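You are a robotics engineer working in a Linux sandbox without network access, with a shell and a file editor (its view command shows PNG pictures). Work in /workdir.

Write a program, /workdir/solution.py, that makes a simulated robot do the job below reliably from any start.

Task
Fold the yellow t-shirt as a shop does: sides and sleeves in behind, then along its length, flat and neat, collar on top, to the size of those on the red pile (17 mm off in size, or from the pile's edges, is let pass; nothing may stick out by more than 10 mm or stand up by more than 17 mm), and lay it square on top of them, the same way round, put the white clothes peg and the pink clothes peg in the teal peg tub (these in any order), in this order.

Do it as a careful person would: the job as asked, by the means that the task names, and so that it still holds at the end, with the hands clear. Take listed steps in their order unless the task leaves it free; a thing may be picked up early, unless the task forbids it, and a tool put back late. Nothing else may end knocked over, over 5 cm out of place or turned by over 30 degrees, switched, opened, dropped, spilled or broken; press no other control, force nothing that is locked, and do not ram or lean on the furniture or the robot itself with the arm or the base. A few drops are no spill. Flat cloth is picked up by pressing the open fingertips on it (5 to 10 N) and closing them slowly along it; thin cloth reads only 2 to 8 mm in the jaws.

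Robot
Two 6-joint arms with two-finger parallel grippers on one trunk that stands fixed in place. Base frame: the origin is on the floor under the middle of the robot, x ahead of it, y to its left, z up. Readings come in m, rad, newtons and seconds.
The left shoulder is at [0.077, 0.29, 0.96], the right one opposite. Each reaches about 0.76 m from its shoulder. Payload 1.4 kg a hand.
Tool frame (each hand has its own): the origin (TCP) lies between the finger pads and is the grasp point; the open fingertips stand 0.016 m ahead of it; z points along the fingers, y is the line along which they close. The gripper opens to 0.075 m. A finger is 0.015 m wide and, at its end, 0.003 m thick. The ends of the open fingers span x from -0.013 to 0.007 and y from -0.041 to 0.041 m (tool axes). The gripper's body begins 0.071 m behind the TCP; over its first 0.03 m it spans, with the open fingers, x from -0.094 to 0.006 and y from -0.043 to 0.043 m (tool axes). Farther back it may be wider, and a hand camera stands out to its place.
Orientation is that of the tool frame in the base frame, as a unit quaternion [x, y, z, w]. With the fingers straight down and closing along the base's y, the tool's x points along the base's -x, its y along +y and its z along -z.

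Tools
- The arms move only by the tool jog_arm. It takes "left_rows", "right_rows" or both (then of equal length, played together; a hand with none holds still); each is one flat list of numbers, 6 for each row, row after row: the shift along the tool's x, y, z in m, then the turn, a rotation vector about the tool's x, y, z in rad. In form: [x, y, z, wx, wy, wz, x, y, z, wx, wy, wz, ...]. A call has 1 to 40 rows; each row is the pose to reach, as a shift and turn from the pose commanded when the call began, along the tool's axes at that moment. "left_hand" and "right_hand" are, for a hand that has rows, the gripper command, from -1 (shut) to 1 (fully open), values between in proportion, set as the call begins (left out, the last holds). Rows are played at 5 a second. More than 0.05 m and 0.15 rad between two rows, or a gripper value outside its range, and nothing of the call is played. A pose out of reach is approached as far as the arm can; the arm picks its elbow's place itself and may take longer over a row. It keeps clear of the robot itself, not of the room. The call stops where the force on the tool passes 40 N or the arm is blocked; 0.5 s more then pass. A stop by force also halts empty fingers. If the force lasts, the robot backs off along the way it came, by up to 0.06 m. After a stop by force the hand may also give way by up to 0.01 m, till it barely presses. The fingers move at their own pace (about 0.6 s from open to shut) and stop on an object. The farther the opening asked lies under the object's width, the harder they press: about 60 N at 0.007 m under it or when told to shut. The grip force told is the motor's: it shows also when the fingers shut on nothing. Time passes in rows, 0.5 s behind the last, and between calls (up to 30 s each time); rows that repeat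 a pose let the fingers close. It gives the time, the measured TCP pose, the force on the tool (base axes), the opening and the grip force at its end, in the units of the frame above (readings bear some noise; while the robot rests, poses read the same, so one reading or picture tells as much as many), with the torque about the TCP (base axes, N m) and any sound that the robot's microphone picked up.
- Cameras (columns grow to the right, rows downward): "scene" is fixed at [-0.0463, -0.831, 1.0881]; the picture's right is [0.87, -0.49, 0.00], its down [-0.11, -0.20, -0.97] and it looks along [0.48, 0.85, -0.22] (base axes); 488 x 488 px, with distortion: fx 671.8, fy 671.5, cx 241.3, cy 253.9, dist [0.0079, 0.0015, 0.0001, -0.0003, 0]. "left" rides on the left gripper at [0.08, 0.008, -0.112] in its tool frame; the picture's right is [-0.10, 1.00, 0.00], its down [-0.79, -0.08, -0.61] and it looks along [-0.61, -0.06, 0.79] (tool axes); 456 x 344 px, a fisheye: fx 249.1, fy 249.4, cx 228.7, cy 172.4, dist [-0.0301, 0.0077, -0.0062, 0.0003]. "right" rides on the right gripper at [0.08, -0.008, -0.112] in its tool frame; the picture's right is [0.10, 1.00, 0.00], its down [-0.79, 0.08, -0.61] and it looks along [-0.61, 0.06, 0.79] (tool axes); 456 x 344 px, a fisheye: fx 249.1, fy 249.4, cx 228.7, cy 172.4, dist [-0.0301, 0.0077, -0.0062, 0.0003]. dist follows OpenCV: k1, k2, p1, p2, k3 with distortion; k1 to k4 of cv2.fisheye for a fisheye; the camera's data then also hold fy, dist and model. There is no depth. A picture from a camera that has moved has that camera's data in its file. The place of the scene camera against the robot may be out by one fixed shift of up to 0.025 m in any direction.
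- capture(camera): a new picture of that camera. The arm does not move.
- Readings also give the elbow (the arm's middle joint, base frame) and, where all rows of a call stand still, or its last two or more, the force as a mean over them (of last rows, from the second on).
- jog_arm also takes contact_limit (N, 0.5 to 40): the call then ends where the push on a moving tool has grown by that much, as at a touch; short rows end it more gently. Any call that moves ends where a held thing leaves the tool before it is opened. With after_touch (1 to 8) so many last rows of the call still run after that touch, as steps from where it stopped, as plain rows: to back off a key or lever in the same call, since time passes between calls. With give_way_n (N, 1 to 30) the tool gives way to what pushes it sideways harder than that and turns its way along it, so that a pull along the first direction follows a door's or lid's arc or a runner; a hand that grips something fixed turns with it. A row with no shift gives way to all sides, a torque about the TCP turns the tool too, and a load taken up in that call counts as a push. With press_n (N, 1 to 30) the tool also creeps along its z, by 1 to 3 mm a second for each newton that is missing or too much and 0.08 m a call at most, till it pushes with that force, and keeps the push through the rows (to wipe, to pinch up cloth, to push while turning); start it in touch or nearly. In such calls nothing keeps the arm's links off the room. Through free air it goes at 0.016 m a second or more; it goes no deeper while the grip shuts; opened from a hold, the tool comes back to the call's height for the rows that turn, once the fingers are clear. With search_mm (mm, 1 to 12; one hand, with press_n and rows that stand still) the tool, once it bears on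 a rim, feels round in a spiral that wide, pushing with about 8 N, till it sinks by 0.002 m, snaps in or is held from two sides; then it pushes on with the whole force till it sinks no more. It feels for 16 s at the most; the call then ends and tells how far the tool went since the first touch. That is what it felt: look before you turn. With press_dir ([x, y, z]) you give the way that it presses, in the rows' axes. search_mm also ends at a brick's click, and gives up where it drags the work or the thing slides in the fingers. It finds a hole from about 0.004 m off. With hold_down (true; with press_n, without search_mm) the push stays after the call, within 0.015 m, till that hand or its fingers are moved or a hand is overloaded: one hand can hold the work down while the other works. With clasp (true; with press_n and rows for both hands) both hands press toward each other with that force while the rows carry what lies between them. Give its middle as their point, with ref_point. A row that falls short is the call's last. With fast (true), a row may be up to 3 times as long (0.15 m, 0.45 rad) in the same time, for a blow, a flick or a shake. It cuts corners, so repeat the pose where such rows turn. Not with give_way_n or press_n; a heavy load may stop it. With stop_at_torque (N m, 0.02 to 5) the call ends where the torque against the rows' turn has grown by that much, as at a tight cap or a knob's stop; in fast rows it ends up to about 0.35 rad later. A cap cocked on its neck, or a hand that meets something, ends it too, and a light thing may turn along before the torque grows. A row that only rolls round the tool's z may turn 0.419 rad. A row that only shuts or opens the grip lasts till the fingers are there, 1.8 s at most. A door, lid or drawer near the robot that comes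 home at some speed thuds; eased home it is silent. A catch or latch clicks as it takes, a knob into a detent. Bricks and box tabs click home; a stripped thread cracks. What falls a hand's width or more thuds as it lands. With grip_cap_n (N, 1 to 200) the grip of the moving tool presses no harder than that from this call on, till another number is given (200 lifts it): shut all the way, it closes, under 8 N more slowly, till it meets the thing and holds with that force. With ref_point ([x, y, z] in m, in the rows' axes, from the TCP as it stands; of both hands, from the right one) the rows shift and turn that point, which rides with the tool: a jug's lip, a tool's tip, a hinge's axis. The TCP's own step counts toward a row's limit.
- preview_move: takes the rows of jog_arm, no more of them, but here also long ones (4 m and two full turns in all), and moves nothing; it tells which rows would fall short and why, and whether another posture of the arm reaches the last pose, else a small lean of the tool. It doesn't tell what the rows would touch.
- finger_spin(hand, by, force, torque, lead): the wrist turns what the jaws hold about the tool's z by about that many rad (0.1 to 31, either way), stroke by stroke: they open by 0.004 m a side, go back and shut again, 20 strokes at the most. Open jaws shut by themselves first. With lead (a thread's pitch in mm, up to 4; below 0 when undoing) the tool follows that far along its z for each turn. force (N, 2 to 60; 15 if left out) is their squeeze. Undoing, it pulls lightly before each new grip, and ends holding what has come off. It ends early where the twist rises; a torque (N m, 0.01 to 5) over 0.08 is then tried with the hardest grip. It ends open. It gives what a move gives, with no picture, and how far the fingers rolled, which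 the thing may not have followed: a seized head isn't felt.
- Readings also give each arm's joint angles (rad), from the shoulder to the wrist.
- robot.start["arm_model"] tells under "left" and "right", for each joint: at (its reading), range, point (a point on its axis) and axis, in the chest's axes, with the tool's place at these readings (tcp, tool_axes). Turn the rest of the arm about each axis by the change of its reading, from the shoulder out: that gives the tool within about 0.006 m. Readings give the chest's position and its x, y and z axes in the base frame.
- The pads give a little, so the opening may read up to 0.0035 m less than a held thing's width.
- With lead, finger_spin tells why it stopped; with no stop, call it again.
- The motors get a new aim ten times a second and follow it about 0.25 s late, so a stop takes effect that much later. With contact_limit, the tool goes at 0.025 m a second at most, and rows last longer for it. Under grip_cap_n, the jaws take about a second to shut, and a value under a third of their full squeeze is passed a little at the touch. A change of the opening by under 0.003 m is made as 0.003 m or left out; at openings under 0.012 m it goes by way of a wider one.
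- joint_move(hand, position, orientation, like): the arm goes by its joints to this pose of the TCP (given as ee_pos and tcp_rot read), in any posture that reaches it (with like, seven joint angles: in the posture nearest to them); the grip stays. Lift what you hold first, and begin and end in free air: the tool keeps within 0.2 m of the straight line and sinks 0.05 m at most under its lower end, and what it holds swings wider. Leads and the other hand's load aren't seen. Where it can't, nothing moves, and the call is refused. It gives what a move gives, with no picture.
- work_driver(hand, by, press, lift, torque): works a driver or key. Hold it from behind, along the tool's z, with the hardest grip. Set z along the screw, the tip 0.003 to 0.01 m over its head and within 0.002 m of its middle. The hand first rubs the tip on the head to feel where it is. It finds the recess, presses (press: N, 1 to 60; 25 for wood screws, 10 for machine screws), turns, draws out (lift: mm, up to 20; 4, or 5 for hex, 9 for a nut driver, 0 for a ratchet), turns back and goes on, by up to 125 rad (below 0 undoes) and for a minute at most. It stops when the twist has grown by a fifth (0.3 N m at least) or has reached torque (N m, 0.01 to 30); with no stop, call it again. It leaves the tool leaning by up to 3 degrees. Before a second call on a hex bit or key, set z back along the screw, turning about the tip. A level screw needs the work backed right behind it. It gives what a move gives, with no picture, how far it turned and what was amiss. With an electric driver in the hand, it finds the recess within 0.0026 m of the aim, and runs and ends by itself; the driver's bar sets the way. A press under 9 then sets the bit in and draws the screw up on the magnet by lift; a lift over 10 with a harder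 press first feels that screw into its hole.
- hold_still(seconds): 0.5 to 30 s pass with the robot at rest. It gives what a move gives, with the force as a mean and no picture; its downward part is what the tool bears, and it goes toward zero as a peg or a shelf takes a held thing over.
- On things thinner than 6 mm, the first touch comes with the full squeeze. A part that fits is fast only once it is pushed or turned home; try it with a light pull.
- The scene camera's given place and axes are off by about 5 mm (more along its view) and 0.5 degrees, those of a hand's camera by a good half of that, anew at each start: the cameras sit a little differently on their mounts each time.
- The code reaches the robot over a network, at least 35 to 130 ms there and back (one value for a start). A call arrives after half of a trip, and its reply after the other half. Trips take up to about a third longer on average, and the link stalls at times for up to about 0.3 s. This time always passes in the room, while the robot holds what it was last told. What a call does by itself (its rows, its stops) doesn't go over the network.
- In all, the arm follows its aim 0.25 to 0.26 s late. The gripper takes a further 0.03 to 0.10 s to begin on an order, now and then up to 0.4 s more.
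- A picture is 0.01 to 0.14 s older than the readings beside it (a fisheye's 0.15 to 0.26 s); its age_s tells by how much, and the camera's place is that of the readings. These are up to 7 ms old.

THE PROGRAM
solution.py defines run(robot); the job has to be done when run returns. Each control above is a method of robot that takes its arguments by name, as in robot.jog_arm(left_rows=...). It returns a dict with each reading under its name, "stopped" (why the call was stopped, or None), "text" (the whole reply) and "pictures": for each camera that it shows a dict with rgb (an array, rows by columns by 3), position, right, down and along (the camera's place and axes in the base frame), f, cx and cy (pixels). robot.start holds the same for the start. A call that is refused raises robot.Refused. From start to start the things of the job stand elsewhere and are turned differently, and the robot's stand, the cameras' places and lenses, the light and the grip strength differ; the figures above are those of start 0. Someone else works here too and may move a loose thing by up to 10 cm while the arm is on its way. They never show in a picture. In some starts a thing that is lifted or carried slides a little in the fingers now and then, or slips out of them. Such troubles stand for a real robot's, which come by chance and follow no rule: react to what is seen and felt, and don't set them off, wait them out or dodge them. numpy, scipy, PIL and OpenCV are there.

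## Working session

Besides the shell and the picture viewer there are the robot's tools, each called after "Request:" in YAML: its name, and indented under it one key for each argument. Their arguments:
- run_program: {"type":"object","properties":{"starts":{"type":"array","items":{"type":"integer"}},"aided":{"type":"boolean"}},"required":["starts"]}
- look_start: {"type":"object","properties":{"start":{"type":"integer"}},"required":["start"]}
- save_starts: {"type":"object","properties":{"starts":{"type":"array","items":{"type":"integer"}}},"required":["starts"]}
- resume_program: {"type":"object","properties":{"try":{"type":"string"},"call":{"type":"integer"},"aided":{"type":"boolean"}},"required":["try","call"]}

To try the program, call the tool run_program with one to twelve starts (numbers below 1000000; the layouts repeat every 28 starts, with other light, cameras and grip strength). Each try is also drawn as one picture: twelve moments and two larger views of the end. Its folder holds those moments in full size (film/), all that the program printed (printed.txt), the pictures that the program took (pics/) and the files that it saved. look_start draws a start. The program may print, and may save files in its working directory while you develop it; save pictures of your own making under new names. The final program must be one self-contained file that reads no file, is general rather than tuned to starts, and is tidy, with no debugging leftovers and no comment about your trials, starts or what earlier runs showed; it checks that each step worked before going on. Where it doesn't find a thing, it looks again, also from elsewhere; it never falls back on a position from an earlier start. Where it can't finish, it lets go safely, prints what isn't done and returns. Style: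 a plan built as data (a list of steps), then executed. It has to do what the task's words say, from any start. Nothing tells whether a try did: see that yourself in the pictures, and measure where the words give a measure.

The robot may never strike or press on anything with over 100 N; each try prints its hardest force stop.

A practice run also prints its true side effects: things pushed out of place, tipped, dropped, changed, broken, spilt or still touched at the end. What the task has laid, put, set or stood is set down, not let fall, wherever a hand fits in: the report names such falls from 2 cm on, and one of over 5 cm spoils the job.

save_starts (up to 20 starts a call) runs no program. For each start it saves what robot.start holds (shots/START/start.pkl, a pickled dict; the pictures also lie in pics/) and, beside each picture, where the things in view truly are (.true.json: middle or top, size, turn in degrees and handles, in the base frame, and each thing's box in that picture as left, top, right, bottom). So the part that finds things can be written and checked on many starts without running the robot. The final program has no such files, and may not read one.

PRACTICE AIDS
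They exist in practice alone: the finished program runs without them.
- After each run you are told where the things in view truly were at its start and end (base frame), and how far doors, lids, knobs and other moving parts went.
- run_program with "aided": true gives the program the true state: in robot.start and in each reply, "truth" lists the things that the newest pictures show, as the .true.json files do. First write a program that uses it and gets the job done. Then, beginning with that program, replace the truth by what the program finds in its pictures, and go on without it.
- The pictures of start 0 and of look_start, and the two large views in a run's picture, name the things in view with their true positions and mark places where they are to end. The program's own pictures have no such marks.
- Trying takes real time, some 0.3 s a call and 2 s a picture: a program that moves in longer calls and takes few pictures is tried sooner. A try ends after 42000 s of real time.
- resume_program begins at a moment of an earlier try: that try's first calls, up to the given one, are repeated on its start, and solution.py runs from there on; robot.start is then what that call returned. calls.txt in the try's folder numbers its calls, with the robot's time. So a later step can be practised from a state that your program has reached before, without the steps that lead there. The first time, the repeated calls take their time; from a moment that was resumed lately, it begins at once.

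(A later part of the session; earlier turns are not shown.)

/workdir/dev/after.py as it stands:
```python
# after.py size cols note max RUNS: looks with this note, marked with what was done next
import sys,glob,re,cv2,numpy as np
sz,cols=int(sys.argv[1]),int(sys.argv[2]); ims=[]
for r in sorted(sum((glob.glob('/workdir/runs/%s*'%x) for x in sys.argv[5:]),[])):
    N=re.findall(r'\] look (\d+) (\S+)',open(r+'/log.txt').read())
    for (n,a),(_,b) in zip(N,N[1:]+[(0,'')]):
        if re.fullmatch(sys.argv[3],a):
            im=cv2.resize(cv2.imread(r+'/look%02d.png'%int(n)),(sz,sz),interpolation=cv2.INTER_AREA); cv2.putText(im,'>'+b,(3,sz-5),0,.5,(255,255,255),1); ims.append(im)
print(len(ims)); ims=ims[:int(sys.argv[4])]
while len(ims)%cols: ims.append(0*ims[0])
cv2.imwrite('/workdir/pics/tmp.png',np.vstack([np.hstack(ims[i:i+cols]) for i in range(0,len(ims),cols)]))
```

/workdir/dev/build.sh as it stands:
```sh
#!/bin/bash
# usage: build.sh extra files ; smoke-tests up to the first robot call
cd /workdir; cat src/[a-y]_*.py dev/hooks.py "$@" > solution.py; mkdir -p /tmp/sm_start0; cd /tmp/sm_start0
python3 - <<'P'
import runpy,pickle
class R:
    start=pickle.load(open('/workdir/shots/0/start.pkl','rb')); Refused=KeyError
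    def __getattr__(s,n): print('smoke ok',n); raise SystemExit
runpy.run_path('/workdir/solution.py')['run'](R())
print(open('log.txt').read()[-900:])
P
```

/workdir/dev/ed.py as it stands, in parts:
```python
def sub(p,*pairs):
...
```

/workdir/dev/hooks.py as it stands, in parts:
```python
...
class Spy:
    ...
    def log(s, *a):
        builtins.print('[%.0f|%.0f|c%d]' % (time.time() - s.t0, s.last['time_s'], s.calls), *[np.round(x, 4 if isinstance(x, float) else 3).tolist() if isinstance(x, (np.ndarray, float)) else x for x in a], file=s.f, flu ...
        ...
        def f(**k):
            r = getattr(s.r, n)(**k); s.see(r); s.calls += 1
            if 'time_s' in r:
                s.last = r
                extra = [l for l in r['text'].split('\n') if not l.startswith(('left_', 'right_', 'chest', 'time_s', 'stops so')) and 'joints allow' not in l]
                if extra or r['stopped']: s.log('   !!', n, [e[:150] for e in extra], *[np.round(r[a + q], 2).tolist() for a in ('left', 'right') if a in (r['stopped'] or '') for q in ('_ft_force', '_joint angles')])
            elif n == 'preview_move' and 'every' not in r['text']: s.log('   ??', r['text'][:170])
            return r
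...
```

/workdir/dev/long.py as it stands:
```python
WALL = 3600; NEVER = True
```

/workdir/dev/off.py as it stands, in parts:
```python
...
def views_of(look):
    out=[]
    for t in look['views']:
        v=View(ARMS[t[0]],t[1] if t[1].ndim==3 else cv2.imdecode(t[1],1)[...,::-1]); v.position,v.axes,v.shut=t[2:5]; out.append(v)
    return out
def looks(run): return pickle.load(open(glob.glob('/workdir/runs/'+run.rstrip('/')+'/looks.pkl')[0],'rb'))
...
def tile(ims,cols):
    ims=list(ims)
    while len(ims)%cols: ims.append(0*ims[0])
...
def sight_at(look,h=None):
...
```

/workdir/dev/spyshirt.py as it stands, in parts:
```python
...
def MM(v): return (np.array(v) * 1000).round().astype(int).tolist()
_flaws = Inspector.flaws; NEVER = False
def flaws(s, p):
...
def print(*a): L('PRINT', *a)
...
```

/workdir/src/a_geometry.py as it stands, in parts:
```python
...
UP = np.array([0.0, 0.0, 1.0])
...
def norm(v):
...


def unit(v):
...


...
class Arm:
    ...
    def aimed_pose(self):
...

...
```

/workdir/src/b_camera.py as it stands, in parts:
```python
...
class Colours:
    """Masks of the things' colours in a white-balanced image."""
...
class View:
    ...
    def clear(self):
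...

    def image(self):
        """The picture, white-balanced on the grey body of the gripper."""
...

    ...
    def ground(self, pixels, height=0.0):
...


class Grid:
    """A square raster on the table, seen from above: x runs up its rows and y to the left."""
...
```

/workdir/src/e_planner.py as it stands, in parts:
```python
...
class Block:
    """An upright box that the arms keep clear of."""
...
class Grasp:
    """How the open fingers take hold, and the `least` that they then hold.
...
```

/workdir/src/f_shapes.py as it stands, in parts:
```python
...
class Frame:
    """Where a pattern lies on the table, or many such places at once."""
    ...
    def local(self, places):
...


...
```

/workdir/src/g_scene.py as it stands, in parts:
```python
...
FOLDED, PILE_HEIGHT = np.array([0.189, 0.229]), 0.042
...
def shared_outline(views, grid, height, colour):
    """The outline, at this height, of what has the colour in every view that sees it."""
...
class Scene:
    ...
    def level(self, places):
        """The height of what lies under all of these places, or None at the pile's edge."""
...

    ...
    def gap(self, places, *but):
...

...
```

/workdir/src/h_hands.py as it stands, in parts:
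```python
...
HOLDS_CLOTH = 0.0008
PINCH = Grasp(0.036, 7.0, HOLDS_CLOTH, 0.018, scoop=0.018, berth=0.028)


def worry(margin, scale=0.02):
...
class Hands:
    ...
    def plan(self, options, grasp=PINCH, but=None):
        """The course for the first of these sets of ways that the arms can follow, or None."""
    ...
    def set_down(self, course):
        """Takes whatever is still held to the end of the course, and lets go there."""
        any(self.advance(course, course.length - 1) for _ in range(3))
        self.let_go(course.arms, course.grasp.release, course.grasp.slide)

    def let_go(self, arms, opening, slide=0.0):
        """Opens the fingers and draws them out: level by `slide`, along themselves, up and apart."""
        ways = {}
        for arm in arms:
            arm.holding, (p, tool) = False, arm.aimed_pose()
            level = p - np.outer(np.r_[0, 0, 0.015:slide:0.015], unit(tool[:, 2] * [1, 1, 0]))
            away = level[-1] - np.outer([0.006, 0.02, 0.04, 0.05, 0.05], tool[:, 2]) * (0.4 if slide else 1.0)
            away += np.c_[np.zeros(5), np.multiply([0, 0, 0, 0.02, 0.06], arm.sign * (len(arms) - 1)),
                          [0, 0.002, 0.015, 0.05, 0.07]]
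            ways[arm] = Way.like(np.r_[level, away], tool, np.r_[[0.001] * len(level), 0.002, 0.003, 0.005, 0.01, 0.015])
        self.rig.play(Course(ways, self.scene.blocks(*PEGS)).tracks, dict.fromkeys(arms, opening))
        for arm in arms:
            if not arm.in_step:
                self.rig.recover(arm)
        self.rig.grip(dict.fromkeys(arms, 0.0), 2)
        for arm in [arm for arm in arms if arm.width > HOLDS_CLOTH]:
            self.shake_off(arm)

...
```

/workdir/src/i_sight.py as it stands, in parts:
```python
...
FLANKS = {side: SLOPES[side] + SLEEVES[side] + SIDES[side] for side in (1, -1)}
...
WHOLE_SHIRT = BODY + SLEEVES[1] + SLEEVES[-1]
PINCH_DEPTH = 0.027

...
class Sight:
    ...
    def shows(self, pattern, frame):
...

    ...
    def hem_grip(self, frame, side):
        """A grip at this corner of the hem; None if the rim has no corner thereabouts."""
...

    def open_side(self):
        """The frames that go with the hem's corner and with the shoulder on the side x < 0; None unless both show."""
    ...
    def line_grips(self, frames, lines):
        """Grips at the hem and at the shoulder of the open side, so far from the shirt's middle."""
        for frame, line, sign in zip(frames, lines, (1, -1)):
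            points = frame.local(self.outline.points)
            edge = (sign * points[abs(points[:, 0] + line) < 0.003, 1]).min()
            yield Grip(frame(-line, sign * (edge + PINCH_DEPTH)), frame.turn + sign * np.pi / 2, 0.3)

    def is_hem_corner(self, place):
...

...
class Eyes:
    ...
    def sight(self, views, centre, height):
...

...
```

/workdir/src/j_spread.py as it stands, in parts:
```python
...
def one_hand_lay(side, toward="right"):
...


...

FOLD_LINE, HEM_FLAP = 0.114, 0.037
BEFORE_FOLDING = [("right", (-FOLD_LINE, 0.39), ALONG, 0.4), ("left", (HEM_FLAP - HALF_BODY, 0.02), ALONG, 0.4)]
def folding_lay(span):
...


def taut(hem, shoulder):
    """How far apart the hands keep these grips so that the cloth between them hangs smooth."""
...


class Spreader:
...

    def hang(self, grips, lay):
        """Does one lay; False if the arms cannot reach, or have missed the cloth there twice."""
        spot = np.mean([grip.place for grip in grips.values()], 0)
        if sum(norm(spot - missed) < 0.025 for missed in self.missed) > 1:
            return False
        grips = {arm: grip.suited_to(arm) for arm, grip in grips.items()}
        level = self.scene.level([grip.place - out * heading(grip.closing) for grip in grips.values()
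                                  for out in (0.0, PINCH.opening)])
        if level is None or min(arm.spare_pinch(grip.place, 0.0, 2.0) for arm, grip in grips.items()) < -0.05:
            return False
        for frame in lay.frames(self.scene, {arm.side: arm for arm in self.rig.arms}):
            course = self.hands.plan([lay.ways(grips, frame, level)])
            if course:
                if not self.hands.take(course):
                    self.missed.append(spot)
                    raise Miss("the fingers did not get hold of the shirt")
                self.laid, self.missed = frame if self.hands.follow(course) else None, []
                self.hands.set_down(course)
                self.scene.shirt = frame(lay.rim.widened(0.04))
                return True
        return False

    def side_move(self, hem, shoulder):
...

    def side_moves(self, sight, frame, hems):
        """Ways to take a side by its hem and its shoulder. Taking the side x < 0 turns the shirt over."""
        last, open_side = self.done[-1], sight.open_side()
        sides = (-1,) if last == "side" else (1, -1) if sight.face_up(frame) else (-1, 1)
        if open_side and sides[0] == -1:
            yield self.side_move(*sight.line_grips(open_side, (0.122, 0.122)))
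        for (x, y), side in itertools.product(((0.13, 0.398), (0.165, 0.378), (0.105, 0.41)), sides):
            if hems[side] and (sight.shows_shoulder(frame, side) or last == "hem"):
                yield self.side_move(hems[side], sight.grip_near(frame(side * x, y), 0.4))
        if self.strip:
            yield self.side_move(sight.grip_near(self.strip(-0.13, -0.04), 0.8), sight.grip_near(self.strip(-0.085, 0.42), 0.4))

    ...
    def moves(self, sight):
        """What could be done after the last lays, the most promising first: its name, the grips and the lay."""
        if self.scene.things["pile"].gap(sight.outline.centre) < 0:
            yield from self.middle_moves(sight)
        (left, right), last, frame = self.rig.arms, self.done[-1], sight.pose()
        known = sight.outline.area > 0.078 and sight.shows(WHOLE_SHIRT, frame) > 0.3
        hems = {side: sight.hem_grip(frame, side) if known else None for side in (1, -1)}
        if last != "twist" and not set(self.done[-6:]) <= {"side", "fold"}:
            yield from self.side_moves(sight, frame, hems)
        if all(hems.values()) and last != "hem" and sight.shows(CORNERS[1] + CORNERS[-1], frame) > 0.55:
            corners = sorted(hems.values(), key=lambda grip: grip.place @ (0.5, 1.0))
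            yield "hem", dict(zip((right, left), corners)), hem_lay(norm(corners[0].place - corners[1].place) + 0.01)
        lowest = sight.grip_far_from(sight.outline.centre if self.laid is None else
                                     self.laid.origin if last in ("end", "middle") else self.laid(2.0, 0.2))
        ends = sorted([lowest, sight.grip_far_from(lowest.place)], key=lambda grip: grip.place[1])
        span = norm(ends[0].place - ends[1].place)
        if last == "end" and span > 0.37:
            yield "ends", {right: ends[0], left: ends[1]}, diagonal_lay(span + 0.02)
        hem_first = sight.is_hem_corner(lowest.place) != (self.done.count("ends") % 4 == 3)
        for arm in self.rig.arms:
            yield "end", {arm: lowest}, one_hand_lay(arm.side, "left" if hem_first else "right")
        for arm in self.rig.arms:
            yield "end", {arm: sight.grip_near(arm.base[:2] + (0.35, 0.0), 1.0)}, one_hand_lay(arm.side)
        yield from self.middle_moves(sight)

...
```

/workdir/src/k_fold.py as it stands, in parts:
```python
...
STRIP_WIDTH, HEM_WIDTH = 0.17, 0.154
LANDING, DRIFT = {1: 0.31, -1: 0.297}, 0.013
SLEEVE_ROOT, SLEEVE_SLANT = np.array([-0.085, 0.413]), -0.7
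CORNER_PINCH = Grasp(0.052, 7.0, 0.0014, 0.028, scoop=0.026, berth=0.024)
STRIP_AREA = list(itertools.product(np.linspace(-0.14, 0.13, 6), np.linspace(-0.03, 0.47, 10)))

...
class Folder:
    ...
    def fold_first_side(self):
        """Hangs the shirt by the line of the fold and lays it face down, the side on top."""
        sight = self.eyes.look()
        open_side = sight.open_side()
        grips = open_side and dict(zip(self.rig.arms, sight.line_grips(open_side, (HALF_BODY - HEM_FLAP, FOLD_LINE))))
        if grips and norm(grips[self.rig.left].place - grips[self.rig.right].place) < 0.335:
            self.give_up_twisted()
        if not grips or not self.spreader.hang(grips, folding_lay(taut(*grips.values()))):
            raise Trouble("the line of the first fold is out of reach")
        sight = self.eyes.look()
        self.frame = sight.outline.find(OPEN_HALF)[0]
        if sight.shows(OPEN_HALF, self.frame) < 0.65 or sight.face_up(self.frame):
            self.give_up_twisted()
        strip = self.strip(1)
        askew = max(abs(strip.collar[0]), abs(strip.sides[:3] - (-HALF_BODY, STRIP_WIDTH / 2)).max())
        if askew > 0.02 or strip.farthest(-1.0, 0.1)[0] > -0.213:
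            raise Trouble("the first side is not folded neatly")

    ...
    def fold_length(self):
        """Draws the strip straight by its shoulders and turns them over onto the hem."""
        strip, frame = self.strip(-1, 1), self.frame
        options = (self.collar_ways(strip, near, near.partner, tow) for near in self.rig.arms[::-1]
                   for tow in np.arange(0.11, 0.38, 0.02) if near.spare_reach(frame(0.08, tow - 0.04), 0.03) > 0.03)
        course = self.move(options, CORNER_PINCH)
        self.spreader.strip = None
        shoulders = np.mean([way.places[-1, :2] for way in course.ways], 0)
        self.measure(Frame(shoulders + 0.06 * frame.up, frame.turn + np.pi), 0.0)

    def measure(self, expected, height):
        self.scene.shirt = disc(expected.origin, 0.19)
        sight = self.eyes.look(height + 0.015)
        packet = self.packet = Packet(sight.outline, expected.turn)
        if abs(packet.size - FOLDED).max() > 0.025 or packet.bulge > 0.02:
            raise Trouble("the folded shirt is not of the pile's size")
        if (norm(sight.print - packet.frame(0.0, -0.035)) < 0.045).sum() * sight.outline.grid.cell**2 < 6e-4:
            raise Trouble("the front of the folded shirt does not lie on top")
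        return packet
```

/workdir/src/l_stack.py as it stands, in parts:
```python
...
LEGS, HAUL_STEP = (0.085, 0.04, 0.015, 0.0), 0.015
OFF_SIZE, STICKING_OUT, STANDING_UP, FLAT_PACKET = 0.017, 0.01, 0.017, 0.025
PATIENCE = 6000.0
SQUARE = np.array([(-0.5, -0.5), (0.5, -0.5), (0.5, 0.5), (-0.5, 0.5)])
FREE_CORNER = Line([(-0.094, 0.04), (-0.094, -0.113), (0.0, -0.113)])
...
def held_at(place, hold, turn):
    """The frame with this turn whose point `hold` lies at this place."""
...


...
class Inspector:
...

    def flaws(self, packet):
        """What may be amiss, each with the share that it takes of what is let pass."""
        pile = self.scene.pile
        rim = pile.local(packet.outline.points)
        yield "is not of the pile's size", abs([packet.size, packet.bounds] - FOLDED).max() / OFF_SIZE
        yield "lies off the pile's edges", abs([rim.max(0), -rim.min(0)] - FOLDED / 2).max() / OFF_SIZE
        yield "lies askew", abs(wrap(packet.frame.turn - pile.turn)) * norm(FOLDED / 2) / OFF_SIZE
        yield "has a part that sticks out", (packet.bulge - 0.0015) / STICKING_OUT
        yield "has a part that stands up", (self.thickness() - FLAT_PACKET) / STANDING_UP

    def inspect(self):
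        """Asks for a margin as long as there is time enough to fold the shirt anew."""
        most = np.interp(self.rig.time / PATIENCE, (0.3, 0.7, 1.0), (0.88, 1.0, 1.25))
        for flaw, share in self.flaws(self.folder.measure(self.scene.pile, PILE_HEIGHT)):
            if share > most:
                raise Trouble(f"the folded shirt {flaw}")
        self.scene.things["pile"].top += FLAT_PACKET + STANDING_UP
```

View /workdir/pics/tmp.png

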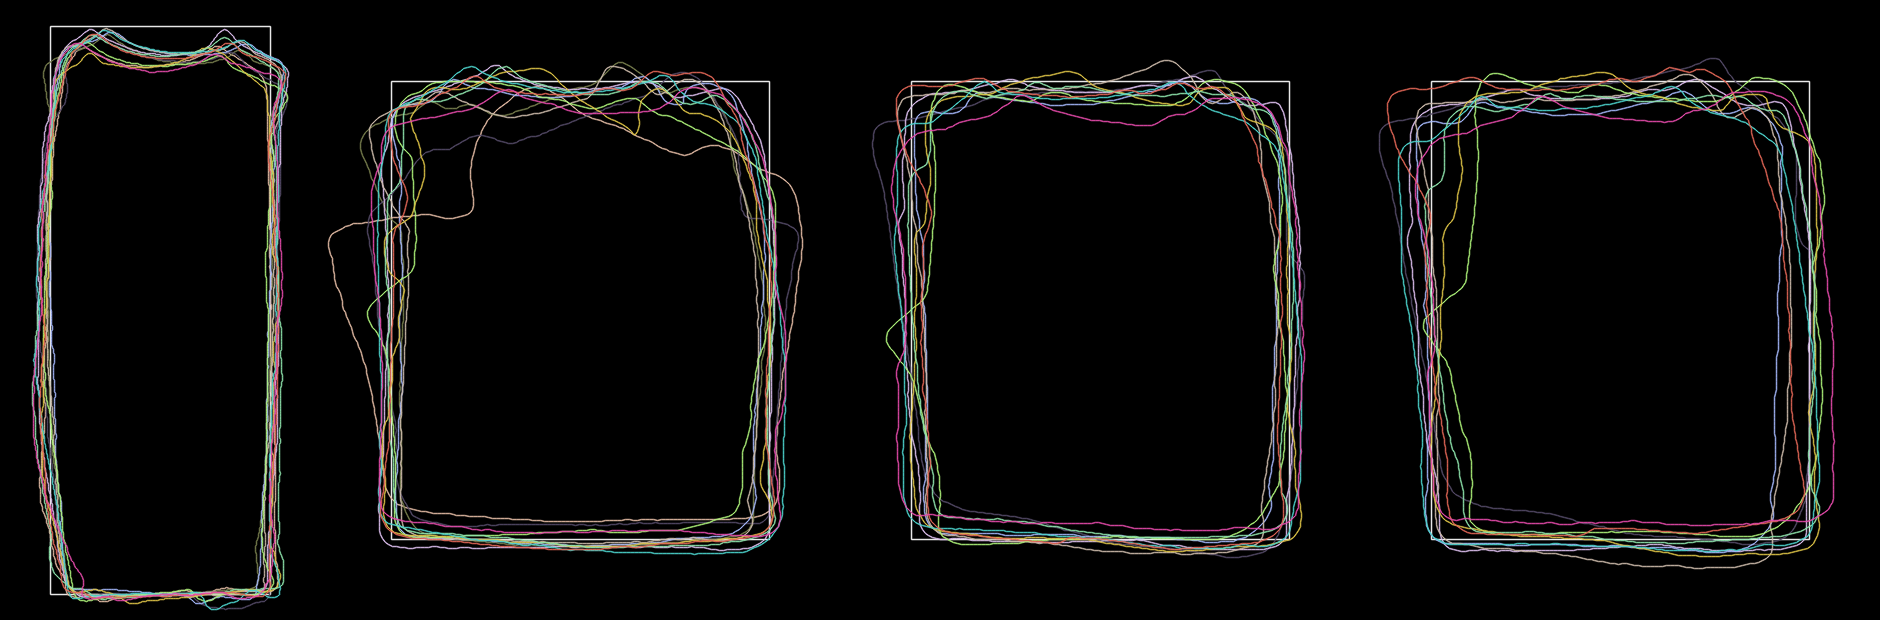

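```bash
cd /workdir && grep -H "MOVED" runs/04[7-9]_*/log.txt runs/05[0-2]_*/log.txt | cut -c6-130; grep -c RESULT runs/04[7-9]_*/log.txt runs/05[0-2]_*/log.txt | awk -F: '{s+=$2} END {print s}'; grep -H RESULT runs/052*/log.txt | cut -c15-170; sed -n '/^class Colours/,/^class /p' src/b_camera.py | head -40
```

```text
047_start141/log.txt:[1578|456|c295]    MOVED folded red t-shirt [0.611, -0.091, 0.771] [0.604, -0.106, 0.771]
047_start141/log.txt:[1997|502|c328]    MOVED teal peg tub [0.342, -0.218, 0.76] [0.336, -0.235, 0.76]
047_start141/log.txt:[2013|511|c329]    MOVED teal peg tub [0.336, -0.235, 0.76] [0.329, -0.25, 0.76]
047_start142/log.txt:[2370|628|c396]    MOVED folded red t-shirt [0.707, 0.22, 0.771] [0.708, 0.21, 0.771]
047_start142/log.txt:[2424|638|c400]    MOVED folded red t-shirt [0.708, 0.21, 0.771] [0.706, 0.2, 0.771]
047_start144/log.txt:[1974|560|c358]    MOVED folded red t-shirt [0.608, -0.126, 0.771] [0.601, -0.133, 0.771]
047_start146/log.txt:[2083|553|c350]    MOVED folded red t-shirt [0.695, -0.279, 0.771] [0.667, -0.297, 0.771]
047_start146/log.txt:[2297|588|c378]    MOVED folded red t-shirt [0.666, -0.297, 0.771] [0.668, -0.301, 0.789]
047_start146/log.txt:[2427|592|c381]    MOVED folded red t-shirt [0.669, -0.298, 0.785] [0.669, -0.292, 0.771]
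047_start147/log.txt:[1512|435|c290]    MOVED folded red t-shirt [0.583, -0.134, 0.771] [0.578, -0.147, 0.771]
047_start151/log.txt:[2722|704|c460]    MOVED folded red t-shirt [0.669, 0.063, 0.771] [0.675, 0.051, 0.771]
048_start156/log.txt:[1605|461|c300]    MOVED folded red t-shirt [0.732, 0.037, 0.771] [0.736, 0.03, 0.771]
048_start156/log.txt:[1698|465|c304]    MOVED folded red t-shirt [0.736, 0.03, 0.771] [0.74, 0.022, 0.771]
048_start157/log.txt:[2061|536|c337]    MOVED folded red t-shirt [0.666, 0.056, 0.771] [0.671, 0.03, 0.771]
048_start157/log.txt:[2125|539|c341]    MOVED folded red t-shirt [0.671, 0.03, 0.771] [0.672, 0.024, 0.771]
048_start159/log.txt:[1650|462|c315]    MOVED folded red t-shirt [0.614, -0.225, 0.771] [0.594, -0.247, 0.771]
048_start164/log.txt:[1573|484|c313]    MOVED folded red t-shirt [0.678, -0.183, 0.771] [0.664, -0.2, 0.771]
048_start164/log.txt:[1595|485|c315]    MOVED folded red t-shirt [0.664, -0.2, 0.771] [0.651, -0.209, 0.771]
048_start164/log.txt:[1675|489|c319]    MOVED folded red t-shirt [0.651, -0.209, 0.771] [0.646, -0.211, 0.771]
048_start164/log.txt:[1909|553|c375]    MOVED teal peg tub [0.452, -0.289, 0.76] [0.447, -0.29, 0.76]
048_start164/log.txt:[1911|555|c376]    MOVED teal peg tub [0.447, -0.29, 0.76] [0.452, -0.288, 0.76]
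048_start166/log.txt:[2677|749|c450]    MOVED folded red t-shirt [0.644, -0.289, 0.771] [0.636, -0.302, 0.771]
048_start166/log.txt:[2759|753|c454]    MOVED folded red t-shirt [0.636, -0.302, 0.771] [0.631, -0.308, 0.771]
049_start173/log.txt:[799|285|c189]    MOVED folded red t-shirt [0.71, 0.317, 0.769] [0.699, 0.324, 0.771]
050_start189/log.txt:[1831|562|c363]    MOVED teal peg tub [0.349, -0.314, 0.76] [0.343, -0.313, 0.76]
050_start190/log.txt:[2345|687|c414]    MOVED folded red t-shirt [0.609, -0.1, 0.771] [0.603, -0.112, 0.771]
052_start202/log.txt:[2545|659|c402]    MOVED folded red t-shirt [0.695, -0.281, 0.771] [0.691, -0.286, 0.771]
052_start202/log.txt:[2595|663|c405]    MOVED folded red t-shirt [0.691, -0.286, 0.771] [0.677, -0.288, 0.771]
052_start211/log.txt:[2927|717|c453]    MOVED folded red t-shirt [0.618, 0.277, 0.766] [0.615, 0.284, 0.771]
32
198/log.txt:[2332|600|c391]   RESULT [198, 229] [216, 243] [-4, 4] 0.035 rclf [3, 12, 26, 2] b 15 h 45 39 share 1.62
199/log.txt:[1686|492|c319]   RESULT [196, 232] [201, 237] [-4, -3] 0.039 rclf [0, 1, 12, 6] b 4 h 40 33 share 0.91
200/log.txt:[1728|484|c324]   RESULT [176, 225] [186, 232] [-9, -5] -0.001 rclf [-12, -4, 8, 7] b 5 h 32 31 share 0.74
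200/log.txt:[4172|965|c603]   RESULT [176, 239] [190, 247] [-3, -6] -0.023 rclf [-8, 4, 8, 14] b 14 h 32 37 share 1.21
202/log.txt:[2668|688|c422]   RESULT [181, 229] [202, 232] [9, 3] -0.033 rclf [8, 4, 4, 0] b 17 h 37 41 share 1.55
202/log.txt:[4517|1006|c600]   RESULT [186, 232] [196, 240] [3, -1] -0.039 rclf [4, 5, 1, 7] b 7 h 34 40 share 0.64
203/log.txt:[1838|457|c298]   RESULT [189, 224] [193, 228] [1, -4] 0.048 rclf [4, -6, 4, 2] b 2 h 36 35 share 0.65
207/log.txt:[2025|517|c341]   RESULT [198, 229] [204, 233] [-5, -4] 0.055 rclf [5, -3, 17, 7] b 5 h 31 34 share 0.97
208/log.txt:[1861|521|c334]   RESULT [178, 230] [194, 235] [-7, 5] 0.073 rclf [-3, 7, 22, -2] b 13 h 45 42 share 1.32
210/log.txt:[3316|769|c461]   RESULT [200, 214] [206, 217] [4, 1] 0.037 rclf [13, -5, 7, -7] b 4 h 42 39 share 1.01
class Colours:
    """Masks of the things' colours in a white-balanced image."""

    def __init__(self, image):
        self.smooth = cv2.GaussianBlur(image, (0, 0), 0.7) + 4
        red = np.log(self.smooth[..., 0] / self.smooth[..., 1])
        blue = np.log(self.smooth[..., 2] / self.smooth[..., 1])
        light = self.smooth.mean(2)
        self.table = (blue - red > 0.3) & (blue > 0.12) & (red < -0.08) & (red > -0.42) & (light > 30)
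        level = np.median(light[self.table]) if self.table.any() else 110
        self.shirt = (blue < -0.4) & (red > 0.02) & (red < 0.12 - 0.26 * blue)
        self.print = (blue < -0.3) & (red > 0.17 - 0.26 * blue)
        self.things = {"white peg": (light > 1.3 * level) & (abs(red) < 0.13) & (abs(blue) < 0.15),
                       "pink peg": (red > 0.12) & (blue > 0.08),
                       "tub": red < -0.55,
                       "pile": (red > 0.27) & (blue > -0.04)}
        self.in_tub = {"white peg": (light > level) & (abs(red) < 0.16) & (abs(blue + 0.04) < 0.15), "pink peg": red > 0.2}


class View:
```

```bash
cd /workdir && cat > dev/redout.py <<'E'
exec(open('/workdir/dev/off.py').read())
import re
for r in sorted(sum((glob.glob('/workdir/runs/%s*'%x) for x in sys.argv[1:]),[])):
    t=open(r+'/log.txt').read(); s=int(r.split('start')[1]); Ls=None
    for part in t.split('STEP lay it')[1:]:
        part=part.split('STEP spread')[0]
        m=re.search(r'RESULT \[.*?\] (?:\[.*?\] )?(\[[^\[]*?\]) (-?\d\.\d+)',part)
        if not m: continue
        Ls=Ls or pickle.load(open(r+'/looks.pkl','rb')); M=re.findall(r'packet \S+ \S+ (\[[^\[]*\]) (\S+)\n',part)
        k=int(re.findall(r'\] look (\d+) the_pile',part)[-1]); P=sight_at(Ls[k-1]).outline.points; f=Frame(eval(M[-1][0]),float(M[-1][1]))
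        turn=f.turn-float(m[2]); pile=held_at(f.origin,np.array(eval(m[1]))/1000,turn)
        o=shared_outline(views_of(Ls[k-1]),Grid(pile.origin,.2,.001),.028,lambda c: c.things['pile']); a=pile.local(P)
        o=shared_outline(views_of(Ls[k-1]),Grid(pile.origin,.2,.001),.028,lambda c: c.smooth[...,0]>1.2*c.smooth[...,2]); b=pile.local(o.points)
        e=lambda p:((np.r_[p.max(0),-p.min(0)]-np.tile(FOLDED/2,2))*1000).round()
        print(s,len(Ls[k-1]['views']),e(a),e(b),e(b)-e(a),'MOVED'*('MOVED folded' in part))
E
timeout 550 python3 dev/redout.py 050 052 048
```

```text
Traceback (most recent call last):
  File "/workdir/dev/redout.py", line 12, in <module>
    o=shared_outline(views_of(Ls[k-1]),Grid(pile.origin,.2,.001),.028,lambda c: c.things['pile']); a=pile.local(P)
  File "<string>", line 1108, in shared_outline
Trouble: a thing is not where it was seen before
```

```bash
cd /workdir && sed -i "s/        o=shared_outline(views_of(Ls\[k-1\]),Grid(pile.origin,.2,.001),.028,lambda c: c.things\['pile'\]); a=/        a=/" dev/redout.py; timeout 550 python3 dev/redout.py 050 052 048
```

```text
154 2 [  2. -14.  17.  23.] [12. -8. 22. 48.] [10.  6.  5. 25.] 
157 2 [  8. -18.  16.  14.] [ 31. -14.  14.  36.] [23.  4. -2. 22.] MOVED
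159 2 [-8. -6.  5. -3.] [55. 12.  5. 24.] [63. 18.  0. 27.] MOVED
160 3 [ 8.  2.  6. 17.] [17. 17.  5. 28.] [ 9. 15. -1. 11.] 
161 3 [-2. -3.  7. 18.] [ 7. 10. 13. 18.] [ 9. 13.  6.  0.] 
163 2 [14. -8.  4. 15.] [23. 10.  7. 23.] [ 9. 18.  3.  8.] 
164 2 [ 15. -11.  -2.  14.] [60.  2. 18. 34.] [45. 13. 20. 20.] MOVED
165 2 [19. -0. 10.  9.] [33. 17. 19.  9.] [14. 17.  9.  0.] 
166 2 [-23.  -2.  11.  11.] [14. 13. 28. 13.] [37. 15. 17.  2.] MOVED
176 2 [26.  3.  1. 16.] [34. 21.  6. 29.] [ 8. 18.  5. 13.] 
177 2 [ 32.   2. -13.  19.] [38. 21. -3. 28.] [ 6. 19. 10.  9.] 
185 2 [18. 11.  1. -8.] [48. 13.  1. 11.] [30.  2.  0. 19.] 
189 3 [-6.  6.  8.  5.] [-1. 19. 15.  4.] [ 5. 13.  7. -1.] 
190 3 [24.  5.  8. -3.] [30. 17. 16.  6.] [ 6. 12.  8.  9.] MOVED
198 3 [ 3. 12. 26.  3.] [26. 31. 33.  6.] [23. 19.  7.  3.] 
199 2 [ 1.  1. 12.  6.] [11. 15. 14. 16.] [10. 14.  2. 10.] 
200 3 [-14.  -5.   8.   6.] [-3.  9. 12. 15.] [11. 14.  4.  9.] 
200 3 [-9.  4.  8. 14.] [-3. 19. 12. 69.] [ 6. 15.  4. 55.] 
202 2 [ 7.  4.  4. -1.] [32. 27. 18. 23.] [25. 23. 14. 24.] MOVED
202 2 [5. 5. 0. 8.] [13. 19. 16. 14.] [ 8. 14. 16.  6.] 
203 2 [ 5. -6.  3.  2.] [12. 10. 10. 12.] [ 7. 16.  7. 10.] 
207 2 [ 5. -3. 17.  6.] [21.  2. 14. 26.] [16.  5. -3. 20.] 
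208 2 [-3.  7. 22. -2.] [ 0. 20. 25.  2.] [ 3. 13.  3.  4.] 
210 2 [12. -5.  8. -7.] [24.  2. 17. 15.] [12.  7.  9. 22.] 
```

```bash
cd /workdir && sed -n '/^class View/,$p' src/b_camera.py
```

```text
class View:
    """A hand camera's picture, placed by the arm's present calibration."""

    def __init__(self, arm, rgb):
        self.arm, self.rgb, self.lens = arm, rgb, arm.lens
        self.q, self.way, self.shut = arm.read.copy(), arm.way.copy(), arm.width < 0.03
        self.nudge = np.zeros(6)
        self.place()

    def place(self):
        position, axes = self.arm.camera_at(self.q, self.way)
        self.position, self.axes = position + self.nudge[:3], rot_of(self.nudge[3:]) @ axes

    def clear(self):
        return clear_pixels(self.arm.side, self.shut)

    def image(self):
        """The picture, white-balanced on the grey body of the gripper."""
        grey = self.rgb[305:, 180:280].reshape(-1, 3).mean(0) + 4
        return (self.rgb * np.clip(grey[1] / grey, 0.87, 1.15)).astype(np.float32)

    def pixels(self, points):
        return self.lens.pixels((points - self.position) @ self.axes)

    def ground(self, pixels, height=0.0):
        rays = self.lens.rays(pixels) @ self.axes.T
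        reach = (TABLE + height - self.position[2]) / np.minimum(rays[..., 2], -1e-3)
        return self.position[:2] + rays[..., :2] * reach[..., None]


class Grid:
    """A square raster on the table, seen from above: x runs up its rows and y to the left."""

    def __init__(self, centre, half, cell):
        self.centre, self.cell, self.size = np.asarray(centre, float)[:2], cell, 2 * int(half / cell) + 1

    def places(self, pixels):
        return self.centre - (np.asarray(pixels, float)[..., ::-1] - self.size // 2) * self.cell

    def pixels(self, places):
        return ((self.centre - np.asarray(places)[..., :2]) / self.cell + self.size // 2)[..., ::-1]

    def all_places(self):
        return self.places(np.stack(np.meshgrid(np.arange(self.size), np.arange(self.size)), -1))

    def sample(self, raster, places):
        at = np.clip(np.round(self.pixels(places)).astype(int), 0, self.size - 1)
        return raster[at[..., 1], at[..., 0]]


def rectify(view, grid, height):
    """A view laid out on the grid, and how good it is at each place."""
    points = on_plane(grid.all_places(), height)
    at = view.pixels(points).astype(np.float32)
    inside = np.minimum(cv2.distanceTransform(view.clear().astype(np.uint8), cv2.DIST_L2, 3) / 10, 1)
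    offset = view.position - points
    quality = cv2.remap(inside, at, None, cv2.INTER_LINEAR) * offset[..., 2]**2 / norm(offset)**3
    return cv2.remap(view.image(), at, None, cv2.INTER_CUBIC).clip(0), quality


def top_view(views, grid, height):
    """The views merged on the grid with their exposures matched, and where any of them sees."""
    merged, weights = np.zeros((grid.size, grid.size, 3)), np.zeros((grid.size, grid.size))
    for view in views:
        image, quality = rectify(view, grid, height)
        shared = (quality > 0.3) & (weights > 0.3**10)
        if shared.sum() > 200:
            image *= np.median(merged[shared].sum(1) / (image[shared].sum(1) + 1))
        weights += quality**10
        merged += (image - merged) * (quality**10 / (weights + 1e-40))[..., None]
    return merged.astype(np.float32), weights > 1e-20
```

```bash
cd /workdir && python3 - <<'E'
t=open('dev/redout.py').read()
t=t[:t.index("        a=pile.local")]+'''        out=[]
        for v in views_of(Ls[k-1]):
            c=Colours(v.image()); px=np.argwhere(ndimage.binary_opening(c.things['pile']&~c.things['pink peg']&v.clear(),iterations=2))[:,::-1]
            if not len(px): out.append(0); continue
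            g=np.min([Block(pile.origin,pile.turn,FOLDED/2,0).gap(v.ground(px,h)) for h in np.linspace(0,PILE_HEIGHT,5)],0); g=g[g<.07]
            out.append(round(1000*np.percentile(g,99)) if len(g) else 0)
        print(s,out,'MOVED'*('MOVED folded' in part))
'''
open('dev/redout.py','w').write(t)
E
timeout 550 python3 dev/redout.py 050 052 048
```

```text
154 [-6, -23] 
157 [19, 0] MOVED
159 [20, 17] MOVED
160 [-10, 0, 0] 
161 [0, 0, 0] 
163 [0, 0] 
164 [43, 50] MOVED
165 [0, -13] 
166 [6, 8] MOVED
176 [0, 0] 
177 [-7, 0] 
185 [-12, 0] 
189 [0, 0, -12] 
190 [0, 0, -2] MOVED
198 [0, 0, -15] 
199 [0, 0] 
200 [0, 0, 0] 
200 [0, 0, 0] 
202 [18, 26] MOVED
202 [0, 0] 
203 [0, 0] 
207 [0, 0] 
208 [0, 0] 
210 [0, 0] 
```

```bash
cd /workdir && cp -r src old/src053 && cat dev/ed.py && python3 - <<'E'
exec(open('dev/ed.py').read())
sub('src/h', 'PINCH = Grasp(0.036, 7.0, HOLDS_CLOTH, 0.018, scoop=0.018, berth=0.028)\n',
 'PINCH = Grasp(0.036, 7.0, HOLDS_CLOTH, 0.018, scoop=0.018, berth=0.028)\nWIDE_PINCH = Grasp(0.052, 7.0, 0.0014, 0.028, scoop=0.026, berth=0.024)\n',
 '''        self.let_go(course.arms, course.grasp.release, course.grasp.slide)

    def let_go(self, arms, opening, slide=0.0):
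        """Opens the fingers and draws them out: level by `slide`, along themselves, up and apart."""
        ways = {}
        for arm in arms:
            arm.holding, (p, tool) = False, arm.aimed_pose()
''','''        self.let_go(course.arms, course.grasp.release, course.grasp.slide, [way.pointing[-1] for way in course.ways])

    def let_go(self, arms, opening, slide=0.0, pointings=(-UP, -UP)):
        """Opens the fingers and draws them out: level by `slide`, along themselves, up and apart.

        Fingers that lean against their wanted `pointings` lie over the cloth; they leave forward and so turn it out.
        """
        ways = {}
        for arm, wanted in zip(arms, pointings):
            arm.holding, (p, tool) = False, arm.aimed_pose()
            out = unit(UP - wanted) if tool[:2, 2] @ wanted[:2] < -0.1 else -tool[:, 2]
''',
 'away = level[-1] - np.outer([0.006, 0.02, 0.04, 0.05, 0.05], tool[:, 2])','away = level[-1] + np.outer([0.006, 0.02, 0.04, 0.05, 0.05], out)')
sub('src/k','CORNER_PINCH = Grasp(0.052, 7.0, 0.0014, 0.028, scoop=0.026, berth=0.024)\n','','options, CORNER_PINCH','options, WIDE_PINCH','0.297}, 0.013','0.297}, 0.007')
E
grep -n "let_go" src/*.py dev/spy*.py; sed -n 1,117p src/m_pegs.py | grep -n "set_down\|lean\|Way(" 
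```

```text
def sub(p,*pairs):
    import glob
    p=glob.glob('/workdir/'+p+'*')[0]; s=open(p).read()
    for a,b in zip(pairs[::2],pairs[1::2]):
        if isinstance(a,tuple): i=s.index(a[0]); j=s.index(a[1],i) if a[1] else len(s); s=s[:i]+b+s[j:]
        else:
            assert a in s,(p,a); s=s.replace(a,b)
    open(p,'w').write(s)
src/h_hands.py:66:        self.let_go(arms, grasp.opening, grasp.slide)
src/h_hands.py:90:        self.let_go(course.arms, course.grasp.release, course.grasp.slide, [way.pointing[-1] for way in course.ways])
src/h_hands.py:92:    def let_go(self, arms, opening, slide=0.0, pointings=(-UP, -UP)):
src/l_stack.py:127:            self.hands.let_go([arm], WEDGE.release, WEDGE.slide)
src/m_pegs.py:38:        hands.let_go([arm], PEG_GRASP.release)
dev/spyon.py:21:_lg = Hands.let_go
dev/spyon.py:22:def let_go(s, arms, *o): L('  open from', mm(arms)); _lg(s, arms, *o)
dev/spyon.py:23:Hands.let_go = let_go
```

```bash
cd /workdir && python3 - <<'E'
exec(open('dev/ed.py').read())
sub('src/j','FOLD_LINE, HEM_FLAP = 0.114','FOLD_LINE, HEM_FLAP = 0.112',
 'def hang(self, grips, lay):','def hang(self, grips, lay, grasp=PINCH):','for out in (0.0, PINCH.opening)','for out in (0.0, grasp.opening)',
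 'self.hands.plan([lay.ways(grips, frame, level)])','self.hands.plan([lay.ways(grips, frame, level)], grasp)',
 '''        if open_side and sides[0] == -1:
            yield self.side_move(*sight.line_grips(open_side, (0.122, 0.122)))
''','''        if last == "ends":
            sides = [max(sides, key=lambda side: sight.shows(FLANKS[side], frame))]
        if open_side and sides[0] == -1:
            hem, shoulder = sight.line_grips(open_side, (0.122, 0.122))
            yield from (self.side_move(grip, shoulder) for grip in (sight.hem_grip(open_side[0], -1), hem) if grip)
''',
 '''        hem_first = sight.is_hem_corner(lowest.place) != (self.done.count("ends") % 4 == 3)
        for arm in self.rig.arms:
            yield "end", {arm: lowest}, one_hand_lay(arm.side, "left" if hem_first else "right")
''','''        leftward = last is None or sight.is_hem_corner(lowest.place) != (self.done.count("ends") % 4 == 3)
        for arm in self.rig.arms:
            yield "end", {arm: lowest}, one_hand_lay(arm.side, "left" if leftward else "right")
''')
sub('src/i','''        for frame, line, sign in zip(frames, lines, (1, -1)):''','''        for frame, line, sign, depth in zip(frames, lines, (1, -1), (HEM_DEPTH, PINCH_DEPTH)):''','sign * (edge + PINCH_DEPTH)','sign * (edge + depth)','PINCH_DEPTH = 0.027','PINCH_DEPTH, HEM_DEPTH = 0.027, 0.033')
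sub('src/k','folding_lay(taut(*grips.values()))):','folding_lay(taut(*grips.values())), WIDE_PINCH):','.place) < 0.335','.place) < 0.33')
E
python3 dev/after.py 170 10 'end|middle' 80 052
```

```text
83
```

View /workdir/pics/tmp.png

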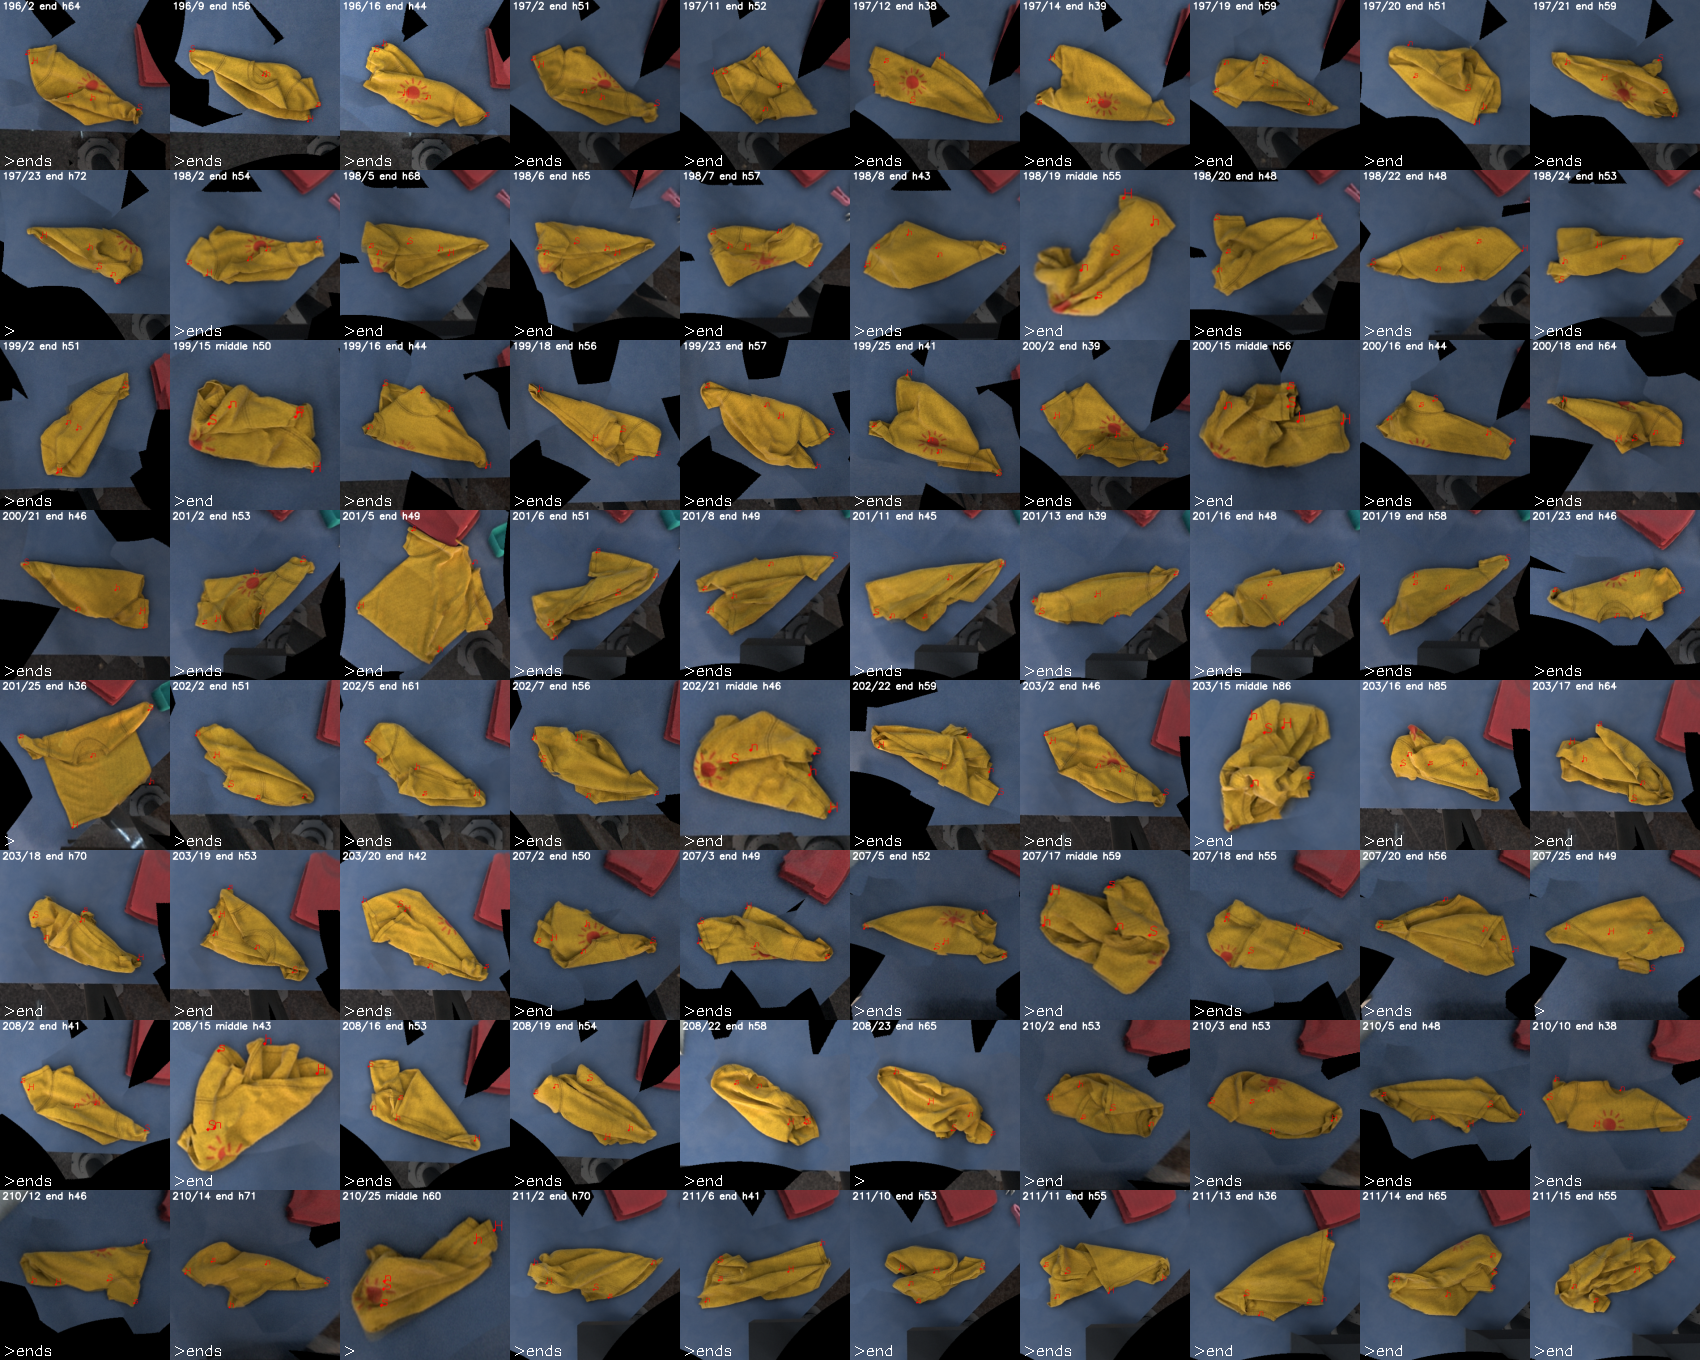

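```bash
cd /workdir && cat > dev/spans.py <<'E'
import sys,glob,re,numpy as np
R=[]
for r in sorted(sum((glob.glob('/workdir/runs/%s_*'%x) for x in sys.argv[1:]),[])):
    parts=re.split(r'\] look (?=\d+ )',open(r+'/log.txt').read())[1:]
    N=[p.split()[1] for p in parts]
    for i,p in enumerate(parts[:-2]):
        m=re.search(r'try ends (\[.*?\]) (\[.*?\])',p)
        if m and N[i+1]=='ends' and 'pinch True' in p: R.append((np.linalg.norm(np.subtract(eval(m[1]),eval(m[2]))),N[i+2],i==1))
for lo,hi in ((.37,.39),(.39,.41),(.41,.43),(.43,.45),(.45,.47),(.47,.6)):
    for first in (True,False):
        x=[n for s,n,f in R if lo<=s<hi and f==first]; print(lo,first,{k:x.count(k) for k in set(x)},end='   ')
    print()
E
python3 dev/spans.py 046 047 048 049 050 052
```

```text
0.37 True {'end': 1, 'hem': 15, 'side': 5}   0.37 False {'end': 23, 'hem': 3, 'side': 6}   
0.39 True {'hem': 26, 'side': 7}   0.39 False {'end': 17, 'hem': 6, 'side': 11}   
0.41 True {}   0.41 False {'end': 15, 'hem': 7, 'side': 16}   
0.43 True {}   0.43 False {'end': 13, 'hem': 1, 'side': 14}   
0.45 True {}   0.45 False {'end': 6, 'side': 3}   
0.47 True {}   0.47 False {}   
```

```bash
cd /workdir && python3 - <<'E'
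exec(open('dev/ed.py').read())
sub('src/l','''OFF_SIZE, STICKING_OUT, STANDING_UP, FLAT_PACKET = 0.017, 0.01, 0.017, 0.025
PATIENCE = 6000.0
''','',
'''    def flaws(self, packet):''','''    def pile_shift(self):
        """How far red cloth shows outside the box that the pile filled before the packet came."""
        shift = 0.0
        for view in self.scene.shirt_views:
            things = Colours(view.image()).things
            red = np.argwhere(ndimage.binary_opening(things["pile"] & ~things["pink peg"] & view.clear(), iterations=2))
            if len(red):
                gaps = np.min([self.scene.things["pile"].gap(view.ground(red[:, ::-1], height))
                               for height in np.linspace(0, PILE_HEIGHT, 5)], 0)
                shift = max(shift, np.percentile(np.r_[0, gaps[gaps < 0.05]], 99))
        return shift

    def flaws(self, packet):''',
'''        yield "has a part that sticks out"''','''        yield "has pushed the pile askew", self.pile_shift() / OFF_SIZE
        yield "has a part that sticks out"''',
'''        """Asks for a margin as long as there is time enough to fold the shirt anew."""
        most = np.interp(self.rig.time / PATIENCE, (0.3, 0.7, 1.0), (0.88, 1.0, 1.25))
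''','','if share > most:','if share > self.folder.leeway():')
sub('src/k','''STRIP_AREA =''','''OFF_SIZE, STICKING_OUT, STANDING_UP, FLAT_PACKET = 0.017, 0.01, 0.017, 0.025
PATIENCE = 6000.0
STRIP_AREA =''',
'''    def measure(self, expected, height):''','''    def leeway(self):
        """The share of the tolerances that may be used: a margin is kept while there is time to fold the shirt anew."""
        return np.interp(self.rig.time / PATIENCE, (0.3, 0.7, 1.0), (0.88, 1.0, 1.25))

    def measure(self, expected, height):''',
'packet.bulge > 0.02:','packet.bulge > (self.leeway() + 0.5) * STICKING_OUT:')
E
sed -i 's/^_flaws = Inspector.flaws/watch(Packet, "__init__", lambda s, r, *a: L("  bulge", MM(s.bulge)))\n_flaws = Inspector.flaws/' dev/spyshirt.py
bash dev/build.sh dev/spyon.py dev/spyshirt.py dev/long.py && timeout 500 python3 dev/dry.py 143 8 2>&1 | tail -12 | cut -c1-300
```

```text
smoke ok joint_move
```

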